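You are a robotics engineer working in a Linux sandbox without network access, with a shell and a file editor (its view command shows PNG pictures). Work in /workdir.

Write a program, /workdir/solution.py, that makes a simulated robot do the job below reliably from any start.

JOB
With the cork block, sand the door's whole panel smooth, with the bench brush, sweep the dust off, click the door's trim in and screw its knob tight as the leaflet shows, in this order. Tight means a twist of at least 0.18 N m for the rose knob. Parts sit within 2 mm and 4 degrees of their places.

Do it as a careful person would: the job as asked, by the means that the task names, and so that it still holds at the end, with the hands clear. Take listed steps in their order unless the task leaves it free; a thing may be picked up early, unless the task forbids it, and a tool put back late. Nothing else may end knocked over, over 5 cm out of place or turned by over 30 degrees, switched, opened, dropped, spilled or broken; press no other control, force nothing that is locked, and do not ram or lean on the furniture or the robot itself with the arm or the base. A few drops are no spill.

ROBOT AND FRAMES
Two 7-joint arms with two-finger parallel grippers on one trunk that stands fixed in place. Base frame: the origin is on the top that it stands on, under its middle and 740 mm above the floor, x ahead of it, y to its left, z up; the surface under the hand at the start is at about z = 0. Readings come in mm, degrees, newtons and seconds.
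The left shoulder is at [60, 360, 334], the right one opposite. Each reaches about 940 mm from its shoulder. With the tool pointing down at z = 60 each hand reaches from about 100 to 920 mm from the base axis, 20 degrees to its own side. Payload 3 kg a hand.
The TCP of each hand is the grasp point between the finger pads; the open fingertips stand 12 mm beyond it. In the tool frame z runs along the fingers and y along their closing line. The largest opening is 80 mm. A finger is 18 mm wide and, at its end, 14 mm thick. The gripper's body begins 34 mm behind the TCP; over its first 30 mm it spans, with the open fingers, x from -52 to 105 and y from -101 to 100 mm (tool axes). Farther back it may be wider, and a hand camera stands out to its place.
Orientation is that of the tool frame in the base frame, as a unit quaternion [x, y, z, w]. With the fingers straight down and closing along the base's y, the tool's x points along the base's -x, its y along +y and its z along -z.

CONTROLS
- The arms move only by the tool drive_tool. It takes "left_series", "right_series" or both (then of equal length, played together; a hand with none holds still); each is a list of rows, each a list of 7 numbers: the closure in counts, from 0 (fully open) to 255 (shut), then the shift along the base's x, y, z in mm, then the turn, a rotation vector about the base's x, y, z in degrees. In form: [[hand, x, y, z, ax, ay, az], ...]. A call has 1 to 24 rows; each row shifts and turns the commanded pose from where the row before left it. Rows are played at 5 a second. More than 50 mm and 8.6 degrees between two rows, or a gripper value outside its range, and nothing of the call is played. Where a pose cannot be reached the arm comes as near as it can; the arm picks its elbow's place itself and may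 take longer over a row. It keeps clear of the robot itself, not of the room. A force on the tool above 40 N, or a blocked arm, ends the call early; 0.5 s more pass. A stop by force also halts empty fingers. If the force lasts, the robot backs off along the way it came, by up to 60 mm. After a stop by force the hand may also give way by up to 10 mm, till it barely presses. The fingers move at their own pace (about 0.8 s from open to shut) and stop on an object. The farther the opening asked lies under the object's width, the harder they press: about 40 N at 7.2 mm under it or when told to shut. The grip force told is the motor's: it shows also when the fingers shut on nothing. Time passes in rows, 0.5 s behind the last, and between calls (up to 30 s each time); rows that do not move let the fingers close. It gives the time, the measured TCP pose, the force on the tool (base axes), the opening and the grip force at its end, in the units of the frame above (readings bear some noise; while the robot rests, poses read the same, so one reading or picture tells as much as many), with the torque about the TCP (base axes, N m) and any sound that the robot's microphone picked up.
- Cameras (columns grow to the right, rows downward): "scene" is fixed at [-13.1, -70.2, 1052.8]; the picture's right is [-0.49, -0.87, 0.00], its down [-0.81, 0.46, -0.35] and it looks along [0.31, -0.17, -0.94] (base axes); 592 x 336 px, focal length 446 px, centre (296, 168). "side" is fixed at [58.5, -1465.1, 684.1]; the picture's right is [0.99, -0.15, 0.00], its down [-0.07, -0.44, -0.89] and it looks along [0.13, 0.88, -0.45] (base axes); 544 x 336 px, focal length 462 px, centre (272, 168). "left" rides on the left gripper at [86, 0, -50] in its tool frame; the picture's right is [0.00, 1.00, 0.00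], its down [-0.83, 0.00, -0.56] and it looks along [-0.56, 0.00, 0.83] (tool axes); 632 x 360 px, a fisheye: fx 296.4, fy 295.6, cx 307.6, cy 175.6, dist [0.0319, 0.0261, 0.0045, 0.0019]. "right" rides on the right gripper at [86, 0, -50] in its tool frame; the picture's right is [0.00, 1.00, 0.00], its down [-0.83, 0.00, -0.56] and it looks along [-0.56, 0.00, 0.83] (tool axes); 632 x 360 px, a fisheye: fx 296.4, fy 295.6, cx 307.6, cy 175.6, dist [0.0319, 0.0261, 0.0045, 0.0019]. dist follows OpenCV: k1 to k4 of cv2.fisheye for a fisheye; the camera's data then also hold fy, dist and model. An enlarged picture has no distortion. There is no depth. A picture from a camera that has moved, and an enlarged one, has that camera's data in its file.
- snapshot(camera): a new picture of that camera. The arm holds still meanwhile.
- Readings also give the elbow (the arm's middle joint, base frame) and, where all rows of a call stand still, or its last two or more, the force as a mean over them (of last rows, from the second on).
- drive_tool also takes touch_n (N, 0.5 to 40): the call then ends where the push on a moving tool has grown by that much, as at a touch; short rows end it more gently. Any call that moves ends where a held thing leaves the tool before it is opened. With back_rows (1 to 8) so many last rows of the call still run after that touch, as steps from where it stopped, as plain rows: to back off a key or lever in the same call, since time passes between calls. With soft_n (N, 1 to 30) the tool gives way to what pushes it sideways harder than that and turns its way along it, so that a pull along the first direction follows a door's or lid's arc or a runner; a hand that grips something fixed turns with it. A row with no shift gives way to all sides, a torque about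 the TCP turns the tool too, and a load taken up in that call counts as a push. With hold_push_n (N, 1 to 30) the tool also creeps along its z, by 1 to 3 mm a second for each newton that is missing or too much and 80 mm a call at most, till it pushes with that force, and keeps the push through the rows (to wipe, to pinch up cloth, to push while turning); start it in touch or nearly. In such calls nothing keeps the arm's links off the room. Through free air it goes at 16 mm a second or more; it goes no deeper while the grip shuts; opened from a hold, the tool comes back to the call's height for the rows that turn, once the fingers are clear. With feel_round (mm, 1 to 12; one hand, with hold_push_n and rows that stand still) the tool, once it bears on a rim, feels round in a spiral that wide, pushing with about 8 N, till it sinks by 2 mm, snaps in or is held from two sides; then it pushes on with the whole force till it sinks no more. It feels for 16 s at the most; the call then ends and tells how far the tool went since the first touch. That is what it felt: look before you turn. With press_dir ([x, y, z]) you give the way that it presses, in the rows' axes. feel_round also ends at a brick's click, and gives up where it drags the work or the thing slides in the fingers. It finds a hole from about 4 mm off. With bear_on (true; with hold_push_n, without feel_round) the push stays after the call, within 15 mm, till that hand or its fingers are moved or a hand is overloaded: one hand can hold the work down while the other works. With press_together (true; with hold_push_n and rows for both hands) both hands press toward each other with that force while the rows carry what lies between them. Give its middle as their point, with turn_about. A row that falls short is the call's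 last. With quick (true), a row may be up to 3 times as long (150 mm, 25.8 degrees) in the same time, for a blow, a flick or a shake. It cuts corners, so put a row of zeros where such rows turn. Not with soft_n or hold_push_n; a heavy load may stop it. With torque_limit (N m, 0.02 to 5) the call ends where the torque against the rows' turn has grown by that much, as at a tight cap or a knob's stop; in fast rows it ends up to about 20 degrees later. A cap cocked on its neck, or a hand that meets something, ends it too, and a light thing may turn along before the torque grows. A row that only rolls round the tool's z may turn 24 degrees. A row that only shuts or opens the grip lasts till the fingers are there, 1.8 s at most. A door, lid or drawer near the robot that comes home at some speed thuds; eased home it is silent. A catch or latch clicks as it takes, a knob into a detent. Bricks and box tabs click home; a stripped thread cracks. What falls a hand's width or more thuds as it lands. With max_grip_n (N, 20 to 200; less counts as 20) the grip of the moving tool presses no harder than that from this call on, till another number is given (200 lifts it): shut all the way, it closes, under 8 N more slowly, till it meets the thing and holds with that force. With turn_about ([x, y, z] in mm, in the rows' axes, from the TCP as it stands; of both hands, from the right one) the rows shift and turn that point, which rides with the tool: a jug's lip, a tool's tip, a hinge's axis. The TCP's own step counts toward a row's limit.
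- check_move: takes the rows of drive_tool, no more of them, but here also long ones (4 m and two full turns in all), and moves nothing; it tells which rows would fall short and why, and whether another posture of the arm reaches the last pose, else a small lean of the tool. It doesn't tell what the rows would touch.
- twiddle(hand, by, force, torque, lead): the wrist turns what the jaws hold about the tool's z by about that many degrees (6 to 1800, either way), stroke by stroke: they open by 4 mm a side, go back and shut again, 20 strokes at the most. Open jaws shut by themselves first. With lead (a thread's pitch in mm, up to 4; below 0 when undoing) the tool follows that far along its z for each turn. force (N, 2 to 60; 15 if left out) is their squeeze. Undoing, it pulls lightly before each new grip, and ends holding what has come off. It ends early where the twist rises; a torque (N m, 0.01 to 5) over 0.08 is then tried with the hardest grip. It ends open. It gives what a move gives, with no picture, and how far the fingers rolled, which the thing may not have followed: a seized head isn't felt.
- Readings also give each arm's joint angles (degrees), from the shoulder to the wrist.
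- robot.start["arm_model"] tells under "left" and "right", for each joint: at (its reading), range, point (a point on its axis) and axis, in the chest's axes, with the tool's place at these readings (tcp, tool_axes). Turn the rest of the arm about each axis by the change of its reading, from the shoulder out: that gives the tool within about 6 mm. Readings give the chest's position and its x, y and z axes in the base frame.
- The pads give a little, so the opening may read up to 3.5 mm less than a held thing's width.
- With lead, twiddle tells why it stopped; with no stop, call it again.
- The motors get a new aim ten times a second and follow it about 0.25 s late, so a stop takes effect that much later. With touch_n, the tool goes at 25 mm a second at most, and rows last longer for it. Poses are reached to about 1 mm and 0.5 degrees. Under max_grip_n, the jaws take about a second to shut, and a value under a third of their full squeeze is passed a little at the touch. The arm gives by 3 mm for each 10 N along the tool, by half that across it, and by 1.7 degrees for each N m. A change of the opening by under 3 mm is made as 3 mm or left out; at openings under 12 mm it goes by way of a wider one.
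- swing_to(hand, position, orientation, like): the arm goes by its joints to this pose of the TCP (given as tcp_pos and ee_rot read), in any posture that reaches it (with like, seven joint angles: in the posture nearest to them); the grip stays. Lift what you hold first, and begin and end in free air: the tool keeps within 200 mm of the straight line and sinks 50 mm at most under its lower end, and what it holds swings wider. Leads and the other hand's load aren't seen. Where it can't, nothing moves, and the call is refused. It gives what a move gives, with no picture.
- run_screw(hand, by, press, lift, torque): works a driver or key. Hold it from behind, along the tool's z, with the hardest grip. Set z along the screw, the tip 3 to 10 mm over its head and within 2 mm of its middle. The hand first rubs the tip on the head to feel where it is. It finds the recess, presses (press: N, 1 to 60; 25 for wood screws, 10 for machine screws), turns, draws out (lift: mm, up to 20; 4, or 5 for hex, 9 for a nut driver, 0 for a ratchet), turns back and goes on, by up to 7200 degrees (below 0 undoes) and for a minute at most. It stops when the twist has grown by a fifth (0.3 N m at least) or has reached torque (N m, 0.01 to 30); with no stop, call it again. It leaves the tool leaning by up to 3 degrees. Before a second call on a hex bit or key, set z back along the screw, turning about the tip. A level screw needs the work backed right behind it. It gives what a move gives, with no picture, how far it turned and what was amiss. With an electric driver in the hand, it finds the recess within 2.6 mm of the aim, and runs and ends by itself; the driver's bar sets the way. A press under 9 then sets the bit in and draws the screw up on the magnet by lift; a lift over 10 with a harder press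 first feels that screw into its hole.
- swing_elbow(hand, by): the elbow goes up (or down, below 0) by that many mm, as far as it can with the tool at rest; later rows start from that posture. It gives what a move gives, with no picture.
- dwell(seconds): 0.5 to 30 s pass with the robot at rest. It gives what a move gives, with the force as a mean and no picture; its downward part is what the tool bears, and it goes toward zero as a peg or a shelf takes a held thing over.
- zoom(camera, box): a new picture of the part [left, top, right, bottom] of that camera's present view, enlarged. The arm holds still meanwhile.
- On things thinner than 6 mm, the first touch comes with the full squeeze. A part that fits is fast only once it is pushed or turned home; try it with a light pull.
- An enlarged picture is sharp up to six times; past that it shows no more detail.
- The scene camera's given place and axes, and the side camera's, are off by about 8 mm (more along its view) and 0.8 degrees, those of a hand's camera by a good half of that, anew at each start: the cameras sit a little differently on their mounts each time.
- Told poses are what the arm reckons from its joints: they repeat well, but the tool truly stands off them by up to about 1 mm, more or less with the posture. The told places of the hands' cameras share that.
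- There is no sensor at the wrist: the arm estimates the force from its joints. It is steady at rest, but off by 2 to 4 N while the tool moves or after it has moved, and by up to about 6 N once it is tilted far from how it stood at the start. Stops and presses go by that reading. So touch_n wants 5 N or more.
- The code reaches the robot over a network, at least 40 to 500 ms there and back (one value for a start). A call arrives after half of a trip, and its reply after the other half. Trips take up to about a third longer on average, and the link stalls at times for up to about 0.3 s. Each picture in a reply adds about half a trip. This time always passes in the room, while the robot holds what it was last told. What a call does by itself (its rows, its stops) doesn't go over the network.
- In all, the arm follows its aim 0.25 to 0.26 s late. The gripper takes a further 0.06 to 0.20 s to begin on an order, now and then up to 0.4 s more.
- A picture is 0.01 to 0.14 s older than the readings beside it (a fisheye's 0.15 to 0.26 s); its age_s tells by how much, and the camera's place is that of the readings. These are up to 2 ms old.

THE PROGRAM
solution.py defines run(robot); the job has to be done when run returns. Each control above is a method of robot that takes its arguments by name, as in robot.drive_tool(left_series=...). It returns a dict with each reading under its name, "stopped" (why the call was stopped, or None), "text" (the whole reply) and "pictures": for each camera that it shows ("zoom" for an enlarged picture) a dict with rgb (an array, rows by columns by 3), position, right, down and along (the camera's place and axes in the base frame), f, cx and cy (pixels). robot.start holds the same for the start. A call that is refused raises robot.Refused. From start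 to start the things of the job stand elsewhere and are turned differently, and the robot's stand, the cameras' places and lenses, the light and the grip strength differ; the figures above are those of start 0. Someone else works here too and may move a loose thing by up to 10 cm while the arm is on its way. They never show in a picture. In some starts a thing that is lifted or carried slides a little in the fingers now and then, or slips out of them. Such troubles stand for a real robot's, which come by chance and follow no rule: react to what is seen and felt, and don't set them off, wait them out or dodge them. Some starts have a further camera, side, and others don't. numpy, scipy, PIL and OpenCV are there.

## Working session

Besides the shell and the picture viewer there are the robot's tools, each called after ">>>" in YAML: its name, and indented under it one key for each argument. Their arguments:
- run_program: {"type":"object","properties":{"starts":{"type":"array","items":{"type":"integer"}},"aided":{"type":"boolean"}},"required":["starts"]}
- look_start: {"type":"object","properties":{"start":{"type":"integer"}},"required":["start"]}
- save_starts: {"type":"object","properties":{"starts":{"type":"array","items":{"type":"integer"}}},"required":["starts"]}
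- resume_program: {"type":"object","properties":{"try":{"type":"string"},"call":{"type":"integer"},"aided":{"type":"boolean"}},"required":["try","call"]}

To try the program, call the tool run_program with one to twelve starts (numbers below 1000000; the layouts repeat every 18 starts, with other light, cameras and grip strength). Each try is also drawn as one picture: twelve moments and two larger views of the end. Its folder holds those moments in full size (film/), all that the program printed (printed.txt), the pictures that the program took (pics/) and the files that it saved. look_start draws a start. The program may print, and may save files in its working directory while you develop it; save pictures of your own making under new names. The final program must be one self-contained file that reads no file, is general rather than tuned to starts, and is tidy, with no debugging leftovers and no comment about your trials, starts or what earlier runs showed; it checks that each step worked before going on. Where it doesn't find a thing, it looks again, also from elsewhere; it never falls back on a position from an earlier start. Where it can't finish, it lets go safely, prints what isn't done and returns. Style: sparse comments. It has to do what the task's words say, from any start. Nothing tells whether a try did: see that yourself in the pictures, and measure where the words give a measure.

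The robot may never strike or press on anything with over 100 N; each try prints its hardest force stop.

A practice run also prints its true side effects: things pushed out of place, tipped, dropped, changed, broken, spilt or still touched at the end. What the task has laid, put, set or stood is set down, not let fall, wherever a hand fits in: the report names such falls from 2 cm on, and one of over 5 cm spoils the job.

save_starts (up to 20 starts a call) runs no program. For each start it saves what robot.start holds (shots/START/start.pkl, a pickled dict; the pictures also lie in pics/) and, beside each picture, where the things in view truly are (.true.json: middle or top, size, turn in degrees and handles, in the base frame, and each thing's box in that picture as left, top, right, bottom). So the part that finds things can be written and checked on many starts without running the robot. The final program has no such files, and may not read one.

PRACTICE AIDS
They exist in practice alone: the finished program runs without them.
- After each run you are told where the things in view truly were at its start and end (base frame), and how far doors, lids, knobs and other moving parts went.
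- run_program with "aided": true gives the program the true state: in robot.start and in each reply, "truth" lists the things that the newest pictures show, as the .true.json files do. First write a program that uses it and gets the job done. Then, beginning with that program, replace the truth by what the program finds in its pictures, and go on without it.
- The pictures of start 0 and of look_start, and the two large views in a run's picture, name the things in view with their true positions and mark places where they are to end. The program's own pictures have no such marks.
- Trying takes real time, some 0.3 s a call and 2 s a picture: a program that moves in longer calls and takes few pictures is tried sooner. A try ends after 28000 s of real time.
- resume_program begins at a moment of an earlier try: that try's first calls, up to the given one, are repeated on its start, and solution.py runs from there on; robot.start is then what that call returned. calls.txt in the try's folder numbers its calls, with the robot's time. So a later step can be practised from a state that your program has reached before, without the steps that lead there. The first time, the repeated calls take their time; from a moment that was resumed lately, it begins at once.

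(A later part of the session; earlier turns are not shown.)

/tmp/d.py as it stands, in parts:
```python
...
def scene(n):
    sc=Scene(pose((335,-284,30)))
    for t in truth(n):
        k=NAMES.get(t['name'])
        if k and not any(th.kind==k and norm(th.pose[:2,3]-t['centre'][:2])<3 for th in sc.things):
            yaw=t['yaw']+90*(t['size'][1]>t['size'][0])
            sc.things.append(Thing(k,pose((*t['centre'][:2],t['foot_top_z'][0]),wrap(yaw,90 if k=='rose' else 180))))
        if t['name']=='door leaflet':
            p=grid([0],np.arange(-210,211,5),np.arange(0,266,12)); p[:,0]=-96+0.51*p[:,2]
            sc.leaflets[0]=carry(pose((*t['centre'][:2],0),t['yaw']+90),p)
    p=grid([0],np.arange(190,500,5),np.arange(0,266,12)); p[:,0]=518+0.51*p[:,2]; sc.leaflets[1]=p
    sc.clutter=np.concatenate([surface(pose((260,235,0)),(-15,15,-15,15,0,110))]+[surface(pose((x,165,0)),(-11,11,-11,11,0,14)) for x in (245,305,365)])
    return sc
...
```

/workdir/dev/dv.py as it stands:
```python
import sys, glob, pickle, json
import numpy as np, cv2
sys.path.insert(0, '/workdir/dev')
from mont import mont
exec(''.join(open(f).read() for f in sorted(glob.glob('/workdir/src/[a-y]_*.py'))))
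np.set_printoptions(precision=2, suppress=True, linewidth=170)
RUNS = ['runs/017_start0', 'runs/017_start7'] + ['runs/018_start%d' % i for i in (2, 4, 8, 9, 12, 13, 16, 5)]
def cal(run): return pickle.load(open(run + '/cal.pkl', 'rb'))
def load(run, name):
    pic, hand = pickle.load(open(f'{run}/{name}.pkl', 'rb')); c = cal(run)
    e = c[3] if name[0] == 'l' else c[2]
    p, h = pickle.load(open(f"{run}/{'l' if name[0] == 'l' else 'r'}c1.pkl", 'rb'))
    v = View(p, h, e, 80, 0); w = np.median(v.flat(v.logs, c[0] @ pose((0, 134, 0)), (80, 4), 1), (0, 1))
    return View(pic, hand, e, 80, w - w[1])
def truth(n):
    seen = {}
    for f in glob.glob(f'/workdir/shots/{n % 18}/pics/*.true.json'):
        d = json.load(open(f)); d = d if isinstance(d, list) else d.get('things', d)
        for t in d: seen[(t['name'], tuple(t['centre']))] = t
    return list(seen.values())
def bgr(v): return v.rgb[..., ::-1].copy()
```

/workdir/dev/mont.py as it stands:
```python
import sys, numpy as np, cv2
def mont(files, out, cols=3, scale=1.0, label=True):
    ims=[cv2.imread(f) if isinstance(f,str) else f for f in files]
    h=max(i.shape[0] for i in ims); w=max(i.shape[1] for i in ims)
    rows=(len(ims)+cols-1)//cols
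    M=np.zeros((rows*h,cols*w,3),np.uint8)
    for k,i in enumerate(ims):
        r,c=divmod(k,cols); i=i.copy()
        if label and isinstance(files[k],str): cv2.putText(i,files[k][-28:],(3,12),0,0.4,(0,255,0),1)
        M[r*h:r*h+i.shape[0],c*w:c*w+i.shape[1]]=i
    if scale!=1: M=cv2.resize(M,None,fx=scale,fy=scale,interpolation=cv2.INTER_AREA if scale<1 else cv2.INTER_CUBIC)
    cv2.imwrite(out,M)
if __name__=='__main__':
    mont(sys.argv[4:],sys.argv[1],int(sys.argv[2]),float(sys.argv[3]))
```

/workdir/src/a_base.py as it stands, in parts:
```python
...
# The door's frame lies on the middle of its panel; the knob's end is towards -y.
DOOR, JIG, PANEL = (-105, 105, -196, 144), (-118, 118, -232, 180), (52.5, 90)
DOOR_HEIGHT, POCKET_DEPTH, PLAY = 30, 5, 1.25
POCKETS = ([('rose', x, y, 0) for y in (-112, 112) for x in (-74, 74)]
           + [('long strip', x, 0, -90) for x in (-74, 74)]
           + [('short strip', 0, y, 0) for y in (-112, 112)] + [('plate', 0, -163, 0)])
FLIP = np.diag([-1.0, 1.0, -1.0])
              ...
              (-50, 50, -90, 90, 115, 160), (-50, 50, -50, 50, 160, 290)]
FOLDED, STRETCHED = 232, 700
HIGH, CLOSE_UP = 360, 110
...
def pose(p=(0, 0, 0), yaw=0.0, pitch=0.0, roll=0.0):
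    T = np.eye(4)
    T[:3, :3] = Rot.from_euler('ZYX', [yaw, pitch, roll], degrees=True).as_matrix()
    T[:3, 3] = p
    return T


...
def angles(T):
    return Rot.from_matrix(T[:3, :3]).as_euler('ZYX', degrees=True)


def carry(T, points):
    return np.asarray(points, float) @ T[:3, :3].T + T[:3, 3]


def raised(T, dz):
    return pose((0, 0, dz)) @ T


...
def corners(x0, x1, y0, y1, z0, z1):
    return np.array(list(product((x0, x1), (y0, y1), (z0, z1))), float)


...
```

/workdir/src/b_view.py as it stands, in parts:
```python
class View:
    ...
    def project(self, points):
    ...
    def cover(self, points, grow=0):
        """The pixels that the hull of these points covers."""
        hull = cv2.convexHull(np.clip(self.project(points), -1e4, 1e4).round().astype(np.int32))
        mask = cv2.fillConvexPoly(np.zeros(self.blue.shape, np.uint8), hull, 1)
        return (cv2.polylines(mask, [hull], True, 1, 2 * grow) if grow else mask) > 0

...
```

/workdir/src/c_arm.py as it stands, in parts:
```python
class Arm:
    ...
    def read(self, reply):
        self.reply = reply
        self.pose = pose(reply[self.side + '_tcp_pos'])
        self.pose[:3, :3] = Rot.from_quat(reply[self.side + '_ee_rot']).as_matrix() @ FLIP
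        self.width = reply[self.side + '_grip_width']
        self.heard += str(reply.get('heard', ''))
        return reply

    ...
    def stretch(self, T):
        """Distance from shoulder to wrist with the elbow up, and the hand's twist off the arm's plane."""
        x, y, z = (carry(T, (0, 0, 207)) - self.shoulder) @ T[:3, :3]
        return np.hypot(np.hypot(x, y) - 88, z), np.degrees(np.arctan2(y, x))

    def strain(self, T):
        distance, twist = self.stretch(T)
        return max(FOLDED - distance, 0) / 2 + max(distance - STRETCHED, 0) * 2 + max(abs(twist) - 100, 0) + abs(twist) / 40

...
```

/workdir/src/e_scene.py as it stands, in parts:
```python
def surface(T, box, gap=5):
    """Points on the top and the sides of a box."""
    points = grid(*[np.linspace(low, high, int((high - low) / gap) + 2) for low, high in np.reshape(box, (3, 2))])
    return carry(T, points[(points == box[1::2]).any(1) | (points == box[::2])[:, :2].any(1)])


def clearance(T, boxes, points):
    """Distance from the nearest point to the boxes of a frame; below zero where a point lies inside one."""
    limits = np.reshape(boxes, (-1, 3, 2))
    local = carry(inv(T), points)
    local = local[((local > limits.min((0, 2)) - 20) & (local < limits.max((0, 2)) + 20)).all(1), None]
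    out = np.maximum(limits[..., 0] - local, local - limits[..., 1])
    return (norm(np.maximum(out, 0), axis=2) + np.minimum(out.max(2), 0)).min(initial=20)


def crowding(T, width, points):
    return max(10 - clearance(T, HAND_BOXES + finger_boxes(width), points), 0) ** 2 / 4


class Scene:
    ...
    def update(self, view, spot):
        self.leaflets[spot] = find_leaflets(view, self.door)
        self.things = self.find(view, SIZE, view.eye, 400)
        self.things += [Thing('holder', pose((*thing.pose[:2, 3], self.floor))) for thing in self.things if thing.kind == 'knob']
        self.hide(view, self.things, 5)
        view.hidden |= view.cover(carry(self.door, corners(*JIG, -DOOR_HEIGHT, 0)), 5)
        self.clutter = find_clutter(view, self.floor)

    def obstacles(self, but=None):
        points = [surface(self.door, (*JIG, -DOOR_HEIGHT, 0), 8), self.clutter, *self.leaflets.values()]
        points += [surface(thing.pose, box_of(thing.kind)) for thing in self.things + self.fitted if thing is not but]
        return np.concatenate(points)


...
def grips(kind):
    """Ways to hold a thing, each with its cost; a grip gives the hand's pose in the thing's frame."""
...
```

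```bash
cd /workdir; cat > /tmp/c.py <<'E'
exec(open('dev/dv.py').read())
r=RUNS[2]; door=cal(r)[0]
ims=[]
for nm in ('rc1','rc3','rc5','lc3','tz','lz'):
    v=load(r,nm); im=bgr(v)
    ims.append(im)
mont(ims,'dev/m1.png',3,0.75)
for n in range(18):
    o=[]
    for t in truth(n):
        if t['name'] in('long beading strip','cork block') and (t['centre'][1]<-55): o.append((t['name'][:2],t['centre'][:2],t['yaw']))
    print(n,sorted(set(map(str,o))))
E
python3 /tmp/c.py
```

```text
0 ["('co', [285.0, -575.0], 10.0)", "('lo', [421.0, -60.0], -3.0)"]
1 ["('co', [337.0, -560.0], 4.0)", "('lo', [352.0, -74.0], -5.0)"]
2 ["('co', [289.0, -582.0], 18.0)", "('lo', [319.0, -77.0], -4.0)"]
3 ["('co', [208.0, -550.0], -24.0)", "('lo', [325.0, -73.0], 2.0)"]
4 ["('co', [178.0, -587.0], 28.0)", "('lo', [264.0, -78.0], -3.0)"]
5 ["('co', [189.0, -558.0], -6.0)"]
6 ["('co', [280.0, -562.0], 10.0)", "('lo', [335.0, -81.0], 1.0)"]
7 ["('co', [281.0, -568.0], -10.0)", "('lo', [364.0, -80.0], -1.0)"]
8 ["('co', [399.0, -558.0], -2.0)", "('lo', [317.0, -71.0], 8.0)"]
9 ["('co', [309.0, -590.0], 17.0)", "('lo', [365.0, -73.0], -5.0)"]
10 ["('co', [283.0, -570.0], -8.0)", "('lo', [313.0, -58.0], 3.0)"]
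11 ["('co', [231.0, -572.0], -6.0)", "('lo', [367.0, -64.0], -6.0)"]
12 ["('co', [173.0, -580.0], -4.0)", "('lo', [344.0, -63.0], 3.0)"]
13 ["('co', [242.0, -591.0], -5.0)", "('lo', [367.0, -66.0], 2.0)"]
14 ["('co', [203.0, -561.0], -5.0)", "('lo', [326.0, -79.0], 0.0)"]
15 ["('co', [359.0, -586.0], -10.0)", "('lo', [287.0, -75.0], 9.0)"]
16 ["('co', [307.0, -575.0], -2.0)", "('lo', [279.0, -75.0], -4.0)"]
17 ["('co', [384.0, -557.0], 1.0)", "('lo', [322.0, -74.0], 4.0)"]
```

View /workdir/dev/m1.png

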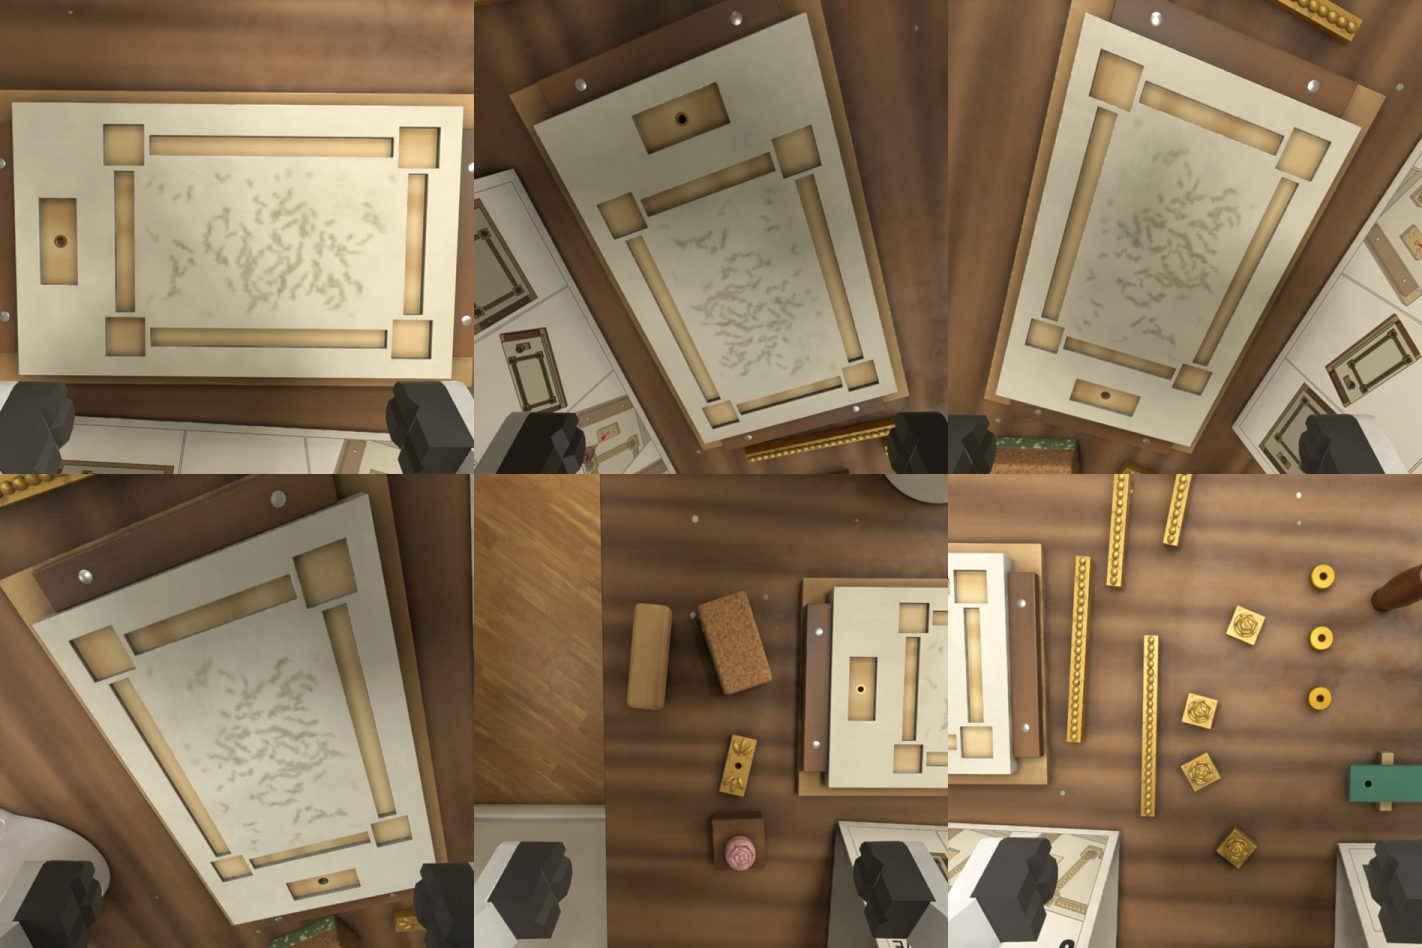

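```bash
cd /workdir; cat > /tmp/c.py <<'E'
exec(open('dev/dv.py').read())
r=RUNS[2]; door=cal(r)[0]
ims=[]
def draw(im,v,box,col,s):
    c=carry(door,corners(*box))
    for i in range(8):
        for j in range(i):
            if bin(i^j).count('1')==1 and (i&1 or j&1):
                a,b=(v.project(c[[i,j]])*s+(s-1)/2); cv2.line(im,tuple((a*16).astype(int)),tuple((b*16).astype(int)),col,1,cv2.LINE_AA,4)
for nm,c in (('rc3',(105,-210,-15)),('rc5',(105,160,-15)),('lc3',(-105,160,-15)),('lz',(105,160,-15)),('tz',(105,-210,-15)),('lc4',(-105,160,-15))):
    v=load(r,nm); s=3; im=cv2.resize(bgr(v),None,fx=s,fy=s,interpolation=cv2.INTER_CUBIC)
    im=(255*(im/255)**0.7).astype(np.uint8)
    draw(im,v,(-117,117,-226,174,-30,-18),(0,255,0),s)
    draw(im,v,(-90,90,144,170,-18,-4),(255,0,0),s); draw(im,v,(-90,90,-222,-196,-18,-4),(255,0,0),s)
    u=(v.project(carry(door,c))*s).astype(int); u=np.clip(u,225,632*s-225)
    ims.append(im[u[1]-225:u[1]+225,u[0]-225:u[0]+225])
mont(ims,'dev/m1.png',3,1)
E
python3 /tmp/c.py
```

```text
(no output)
```

View /workdir/dev/m1.png

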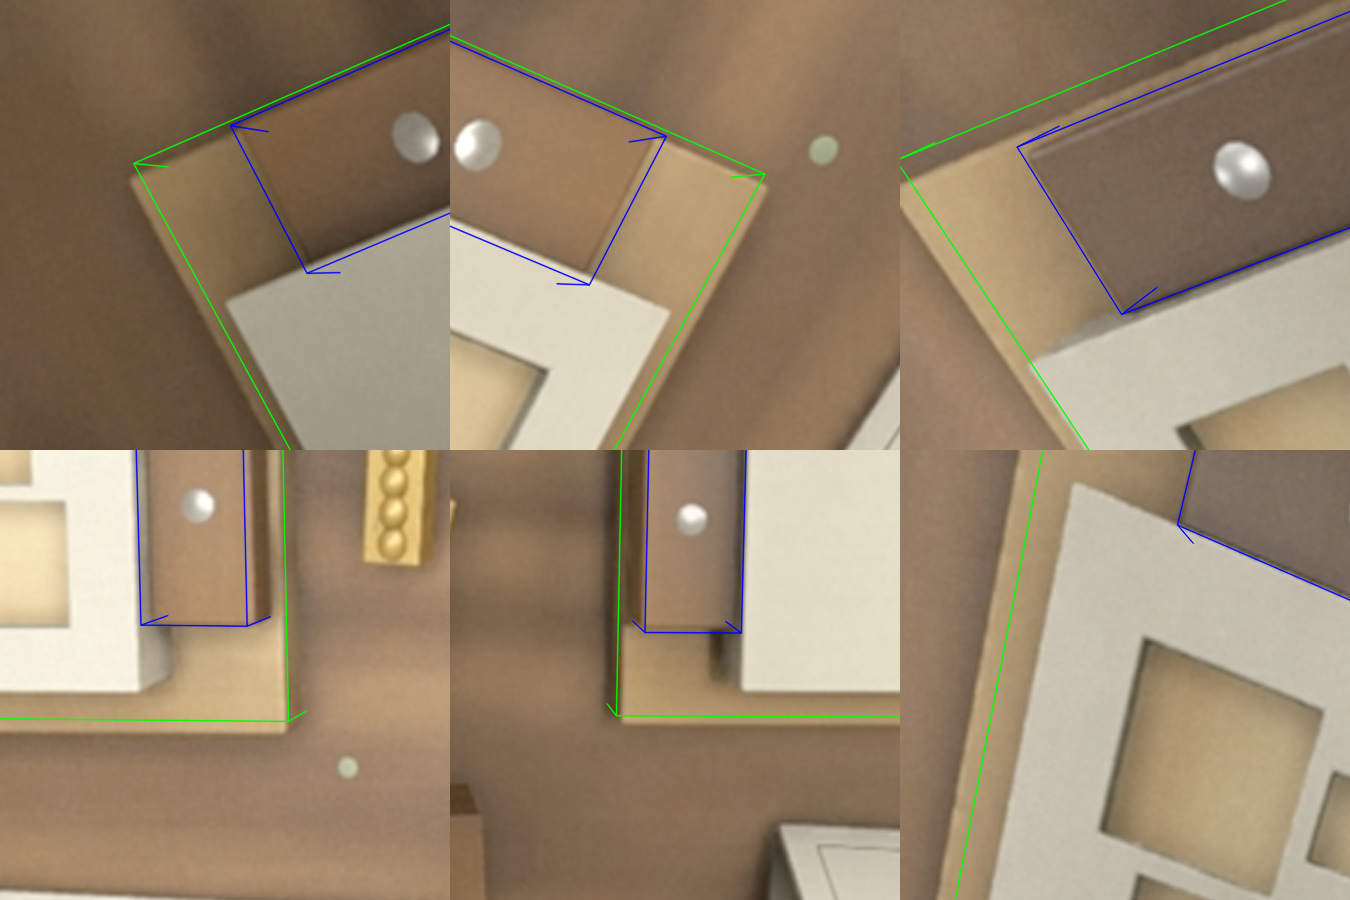

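```bash
cd /workdir; python3 - <<'E'
s=open('src/a_base.py').read()
s=s.replace("DOOR, JIG, PANEL = (-105, 105, -196, 144), (-118, 118, -232, 180), (52.5, 90)\n","DOOR, PANEL, HOLE = (-105, 105, -196, 144), (52.5, 90), (0, -163)\nJIG = [(-120, 120, -224, 172, -30, -18), (-90, 90, -221, 169, -18, -6), (*DOOR, -18, 0)]\n")
s=s.replace("[('plate', 0, -163, 0)]","[('plate', *HOLE, 0)]")
s=s.replace("FOLDED, STRETCHED = 232, 700","FOLDED, STRETCHED = 232, 680")
open('src/a_base.py','w').write(s)
s=open('src/e_scene.py').read()
s=s.replace("        view.hidden |= view.cover(carry(self.door, corners(*JIG, -DOOR_HEIGHT, 0)), 5)\n","        view.hidden |= view.cover(carry(self.door, np.concatenate([corners(*box) for box in JIG])), 5)\n")
s=s.replace("points = [surface(self.door, (*JIG, -DOOR_HEIGHT, 0), 8), self.clutter, *self.leaflets.values()]","points = [surface(self.door, box, 8) for box in JIG] + [self.clutter, *self.leaflets.values()]")
s=s.replace('''    local = local[((local > limits.min((0, 2)) - 20) & (local < limits.max((0, 2)) + 20)).all(1), None]
    out = np.maximum(limits[..., 0] - local, local - limits[..., 1])
    return (norm(np.maximum(out, 0), axis=2) + np.minimum(out.max(2), 0)).min(initial=20)
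''','''    local = local[((local > limits.min((0, 2)) - 12) & (local < limits.max((0, 2)) + 12)).all(1)].T[:, None]
    out = np.maximum(limits[..., 0].T[..., None] - local, local - limits[..., 1].T[..., None])
    return (norm(np.maximum(out, 0), axis=0) + np.minimum(out.max(0), 0)).min(initial=12)
''')
open('src/e_scene.py','w').write(s)
E
python3 /tmp/d.py
```

```text
0 coR 2/0/20 brR 2/0/20 roR 3/0/35 roR 1/0/20 roR 2/90/20 roL 3/-90/20 loL 5/0/10 loR 8/0/35 shR 2/0/20 shR 3/0/20 plR 2/0/20 knR 20/60/0 7.1
1 coR 7/0/20 brR 2/0/20 roR 3/0/35 roR 4/90/20 roL 3/-90/20 roR 3/90/10 loL 2/0/20 loL 6/0/10 shR 2/0/20 shR 3/0/20 plR 4/-90/20 knR 19/0/0 6.5
2 coR 5/0/10 brR 2/0/20 roR 5/0/35 roR 2/0/10 roR 2/90/20 roR 3/90/20 loL 2/0/20 loL 8/0/10 shR 3/0/20 shL 3/0/20 plR 11/0/10 knR 20/60/0 6.9
3 coR 17/0/28 brR 3/0/20 roR 12/90/35* roR 5/0/10 roL 1/-90/20 ro NONE loL 2/0/20 loL 5/0/10 shR 1/0/20 shL 3/0/20 plR 2/0/20 knR 20/-60/0 6.2
4 coR 37/0/10 brR 3/0/20 roR 4/0/35 roR 1/0/20 roL 2/-90/20 roR 5/90/28 loL 3/0/20 loL 12/0/0 shR 3/0/20 shR 3/0/10 plR 2/0/20 knR 19/-60/0 6.2
5 coR 28/0/20 brR 3/0/20 roR 8/0/28 roR 4/90/20 roL 2/-90/20 roL 3/-90/0 loL 6/0/10 loL 4/0/10 shR 3/0/20 shL 3/0/20 plR 2/0/20 knR 20/0/0 6.0
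6 coR 7/0/10 brR 2/0/20 roR 5/0/35 roR 1/0/10 roL 2/-90/20 roR 3/90/20 loL 3/0/20 loL 21/0/10 shR 4/0/20 shL 3/0/20 plR 2/0/10 knR 19/30/0 6.5
7 coR 2/0/20 brR 3/0/20 roR 3/0/35 roR 2/0/10 roR 2/90/20 roL 2/-90/20 loL 8/0/20 loL 16/0/10 shR 2/0/20 shL 3/0/20 plR 4/-90/20 knR 19/-30/0 6.7
8 coR 8/0/20 brR 3/0/20 roR 2/0/35 roR 2/0/20 roR 2/90/20 roR 5/90/10 loL 2/0/20 loL 10/0/0 shR 3/0/20 shL 3/0/20 plR 6/0/10 knR 19/-30/0 6.8
9 coR 3/0/20 brR 24/0/35 roR 4/0/35 roR 3/90/20 roR 2/90/20 roR 4/90/28 loL 3/0/20 loL 5/0/10 shR 2/0/20 shR 3/0/20 plR 1/0/20 knR 19/0/0 7.5
10 coR 4/0/10 brR 3/0/20 roR 3/0/35 roR 2/0/10 roL 2/-90/20 roL 2/-90/20 loL 5/0/20 loL 3/0/10 shR 2/0/20 shL 3/0/20 plR 2/0/20 knR 19/0/0 8.8
11 coR 12/0/20 brR 2/0/20 roR 2/0/35 roR 2/0/20 roL 1/-90/20 roR 3/90/10 loL 3/0/10 loL 3/0/10 shR 2/0/20 shR 3/0/20 plR 4/-90/20 knR 19/0/0 8.1
12 coR 4/0/35 brR 3/0/20 roR 7/0/35 roR 1/0/20 roL 2/-90/10 roL 9/-90/20 loL 3/0/20 loL 4/0/10 shR 3/0/20 shL 10/0/28 plR 4/0/10 knR 20/-60/0 8.4
13 coR 2/0/20 brR 3/0/20 roR 8/0/28 roR 2/0/20 roR 2/90/20 roL 3/0/10 loL 3/0/20 loL 4/0/10 shR 3/0/20 shL 3/0/20 plR 1/0/20 knR 20/-30/0 8.3
14 coR 4/0/28 brR 2/0/20 roR 7/0/35 roR 2/0/20 roR 2/90/20 roR 7/90/35 loL 3/0/20 loL 14/0/10 shR 3/0/20 shL 3/0/20 plR 2/0/20 knR 19/-60/0 8.8
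15 coR 2/0/20 brR 3/0/20 roR 3/0/35 roR 2/0/20 roL 2/-90/20 roR 8/90/28 loL 3/0/20 loR 8/0/20 shR 3/0/20 shL 3/0/20 plR 4/-90/20 knR 20/-60/0 8.6
16 coR 8/0/20 brR 3/0/20 roR 4/0/35 roR 2/0/20 roR 2/90/20 roL 4/-90/28 loL 2/0/20 loR 11/0/10 shR 3/0/20 shL 3/0/20 plR 9/-90/28 knR 20/-60/0 8.3
17 coR 12/0/20 brR 3/0/20 roR 11/90/35* roR 2/0/20 roL 2/-90/20 roR 25/90/28 loL 3/0/20 loL 6/0/10 shR 3/0/20 shL 4/0/20 plR 4/-90/20 knR 19/-30/0 7.9
```

```bash
cd /workdir; sed -i 's/^for n in range(18):/for n in (range(18) if __name__=="__main__" else []):/' /tmp/d.py; cat > /tmp/e.py <<'E'
__name__='x'; exec(open('/tmp/d.py').read())
for n,kind in ((3,'rose'),(17,'rose'),(4,'cork block'),(5,'cork block'),(9,'brush')):
    sc=scene(n); print(n,[t['centre']+[t['yaw']] for t in truth(n) if t['name']=='door leaflet'][:1])
    for th in sc.things:
        if th.kind!=kind: continue
        print(' ',th.pose[:2,3],angles(th.pose)[0].round())
        ob=sc.obstacles(th); res=[]
        for a in arms:
            for c,g in grips(kind):
                pick=th.pose@g.hand
                res.append((round(max(a.strain(raised(pick,dz)) for dz in (0,110))+max(crowding(raised(pick, dz), width, ob) for dz, width in ((0, g.opening), (50, 80), (CLOSE_UP, 80))),1),a.side[0],*angles(g.hand)[:2].round().tolist(),np.round(a.stretch(pick)).tolist(),np.round(a.stretch(raised(pick,110))).tolist()))
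        for r in sorted(set(map(str,sorted(res)[:6])),key=lambda s:eval(s)[0])[:3]: print('     ',r.replace('np.float64',''))
E
python3 /tmp/e.py
```

```text
3 [[575.0, -255.0, 133.0, -87.0]]
  [391.  91.] -5.0
      ((0.7), 'r', 90.0, 10.0, [513.0, -29.0], [503.0, -30.0])
      ((0.7), 'r', 90.0, 28.0, [573.0, -27.0], [565.0, -29.0])
      ((0.7), 'r', 90.0, 35.0, [597.0, -27.0], [588.0, -30.0])
  [383.  40.] -14.0
      ((14.4), 'r', 90.0, 0.0, [440.0, -25.0], [426.0, -25.0])
      ((15.2), 'l', -90.0, 0.0, [383.0, 59.0], [367.0, 59.0])
      ((15.3), 'r', 90.0, 10.0, [470.0, -23.0], [460.0, -24.0])
  [527.  -6.] 8.0
      ((93.7), 'r', 90.0, 35.0, [582.0, -51.0], [570.0, -56.0])
      ((99.3), 'r', 90.0, 10.0, [527.0, -57.0], [517.0, -58.0])
      ((114.7), 'l', 90.0, 35.0, [464.0, -112.0], [436.0, -119.0])
  [439.  38.] 30.0
      ((1.4), 'l', -90.0, 10.0, [455.0, 18.0], [445.0, 19.0])
      ((2.8), 'l', -90.0, 20.0, [490.0, 17.0], [482.0, 18.0])
      ((4.4), 'l', 180.0, 28.0, [409.0, 90.0], [387.0, 96.0])
17 [[608.0, -221.0, 133.0, -88.0]]
  [385. 106.] -9.0
      ((0.6), 'r', 90.0, 0.0, [493.0, -26.0], [480.0, -26.0])
      ((0.6), 'r', 90.0, 10.0, [523.0, -24.0], [514.0, -25.0])
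      ((0.6), 'r', 90.0, 20.0, [557.0, -23.0], [549.0, -24.0])
  [388.  55.] 10.0
      ((0.8), 'l', -90.0, 28.0, [459.0, 30.0], [448.0, 33.0])
      ((0.8), 'l', -90.0, 35.0, [482.0, 30.0], [471.0, 33.0])
      ((0.8), 'l', -90.0, 20.0, [433.0, 31.0], [422.0, 34.0])
  [537. 116.] 23.0
      ((0.5), 'r', 0.0, 0.0, [596.0, 22.0], [586.0, 22.0])
      ((0.9), 'l', -90.0, 20.0, [517.0, 35.0], [508.0, 37.0])
      ((0.9), 'l', -90.0, 10.0, [487.0, 37.0], [477.0, 38.0])
  [554.  30.] -20.0
      ((22.0), 'r', 90.0, 28.0, [641.0, -28.0], [634.0, -30.0])
      ((23.6), 'l', 90.0, 28.0, [509.0, -88.0], [491.0, -93.0])
      ((29.3), 'r', 90.0, 20.0, [614.0, -28.0], [607.0, -30.0])
4 [[602.0, -209.0, 133.0, -90.0]]
  [ 178. -587.] 28.0
      ((34.1), 'r', 180.0, 0.0, [196.0, 89.0], [168.0, 89.0])
      ((34.2), 'r', 0.0, 0.0, [196.0, -91.0], [168.0, -91.0])
      ((34.2), 'r', 180.0, 10.0, [198.0, 78.0], [171.0, 82.0])
5 [[580.0, -227.0, 133.0, -92.0]]
  [ 189. -558.] -6.0
      ((26.3), 'r', 0.0, 20.0, [220.0, -37.0], [203.0, -42.0])
      ((26.9), 'r', 0.0, 28.0, [243.0, -34.0], [227.0, -39.0])
      ((31.7), 'r', 0.0, 10.0, [196.0, -43.0], [174.0, -45.0])
9 [[590.0, -245.0, 133.0, -96.0]]
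  [ 161. -609.] 29.0
      ((6.2), 'r', 180.0, 35.0, [242.0, 54.0], [223.0, 64.0])
      ((12.0), 'r', 180.0, 28.0, [229.0, 58.0], [211.0, 67.0])
      ((17.8), 'r', 180.0, 20.0, [217.0, 64.0], [200.0, 71.0])
```

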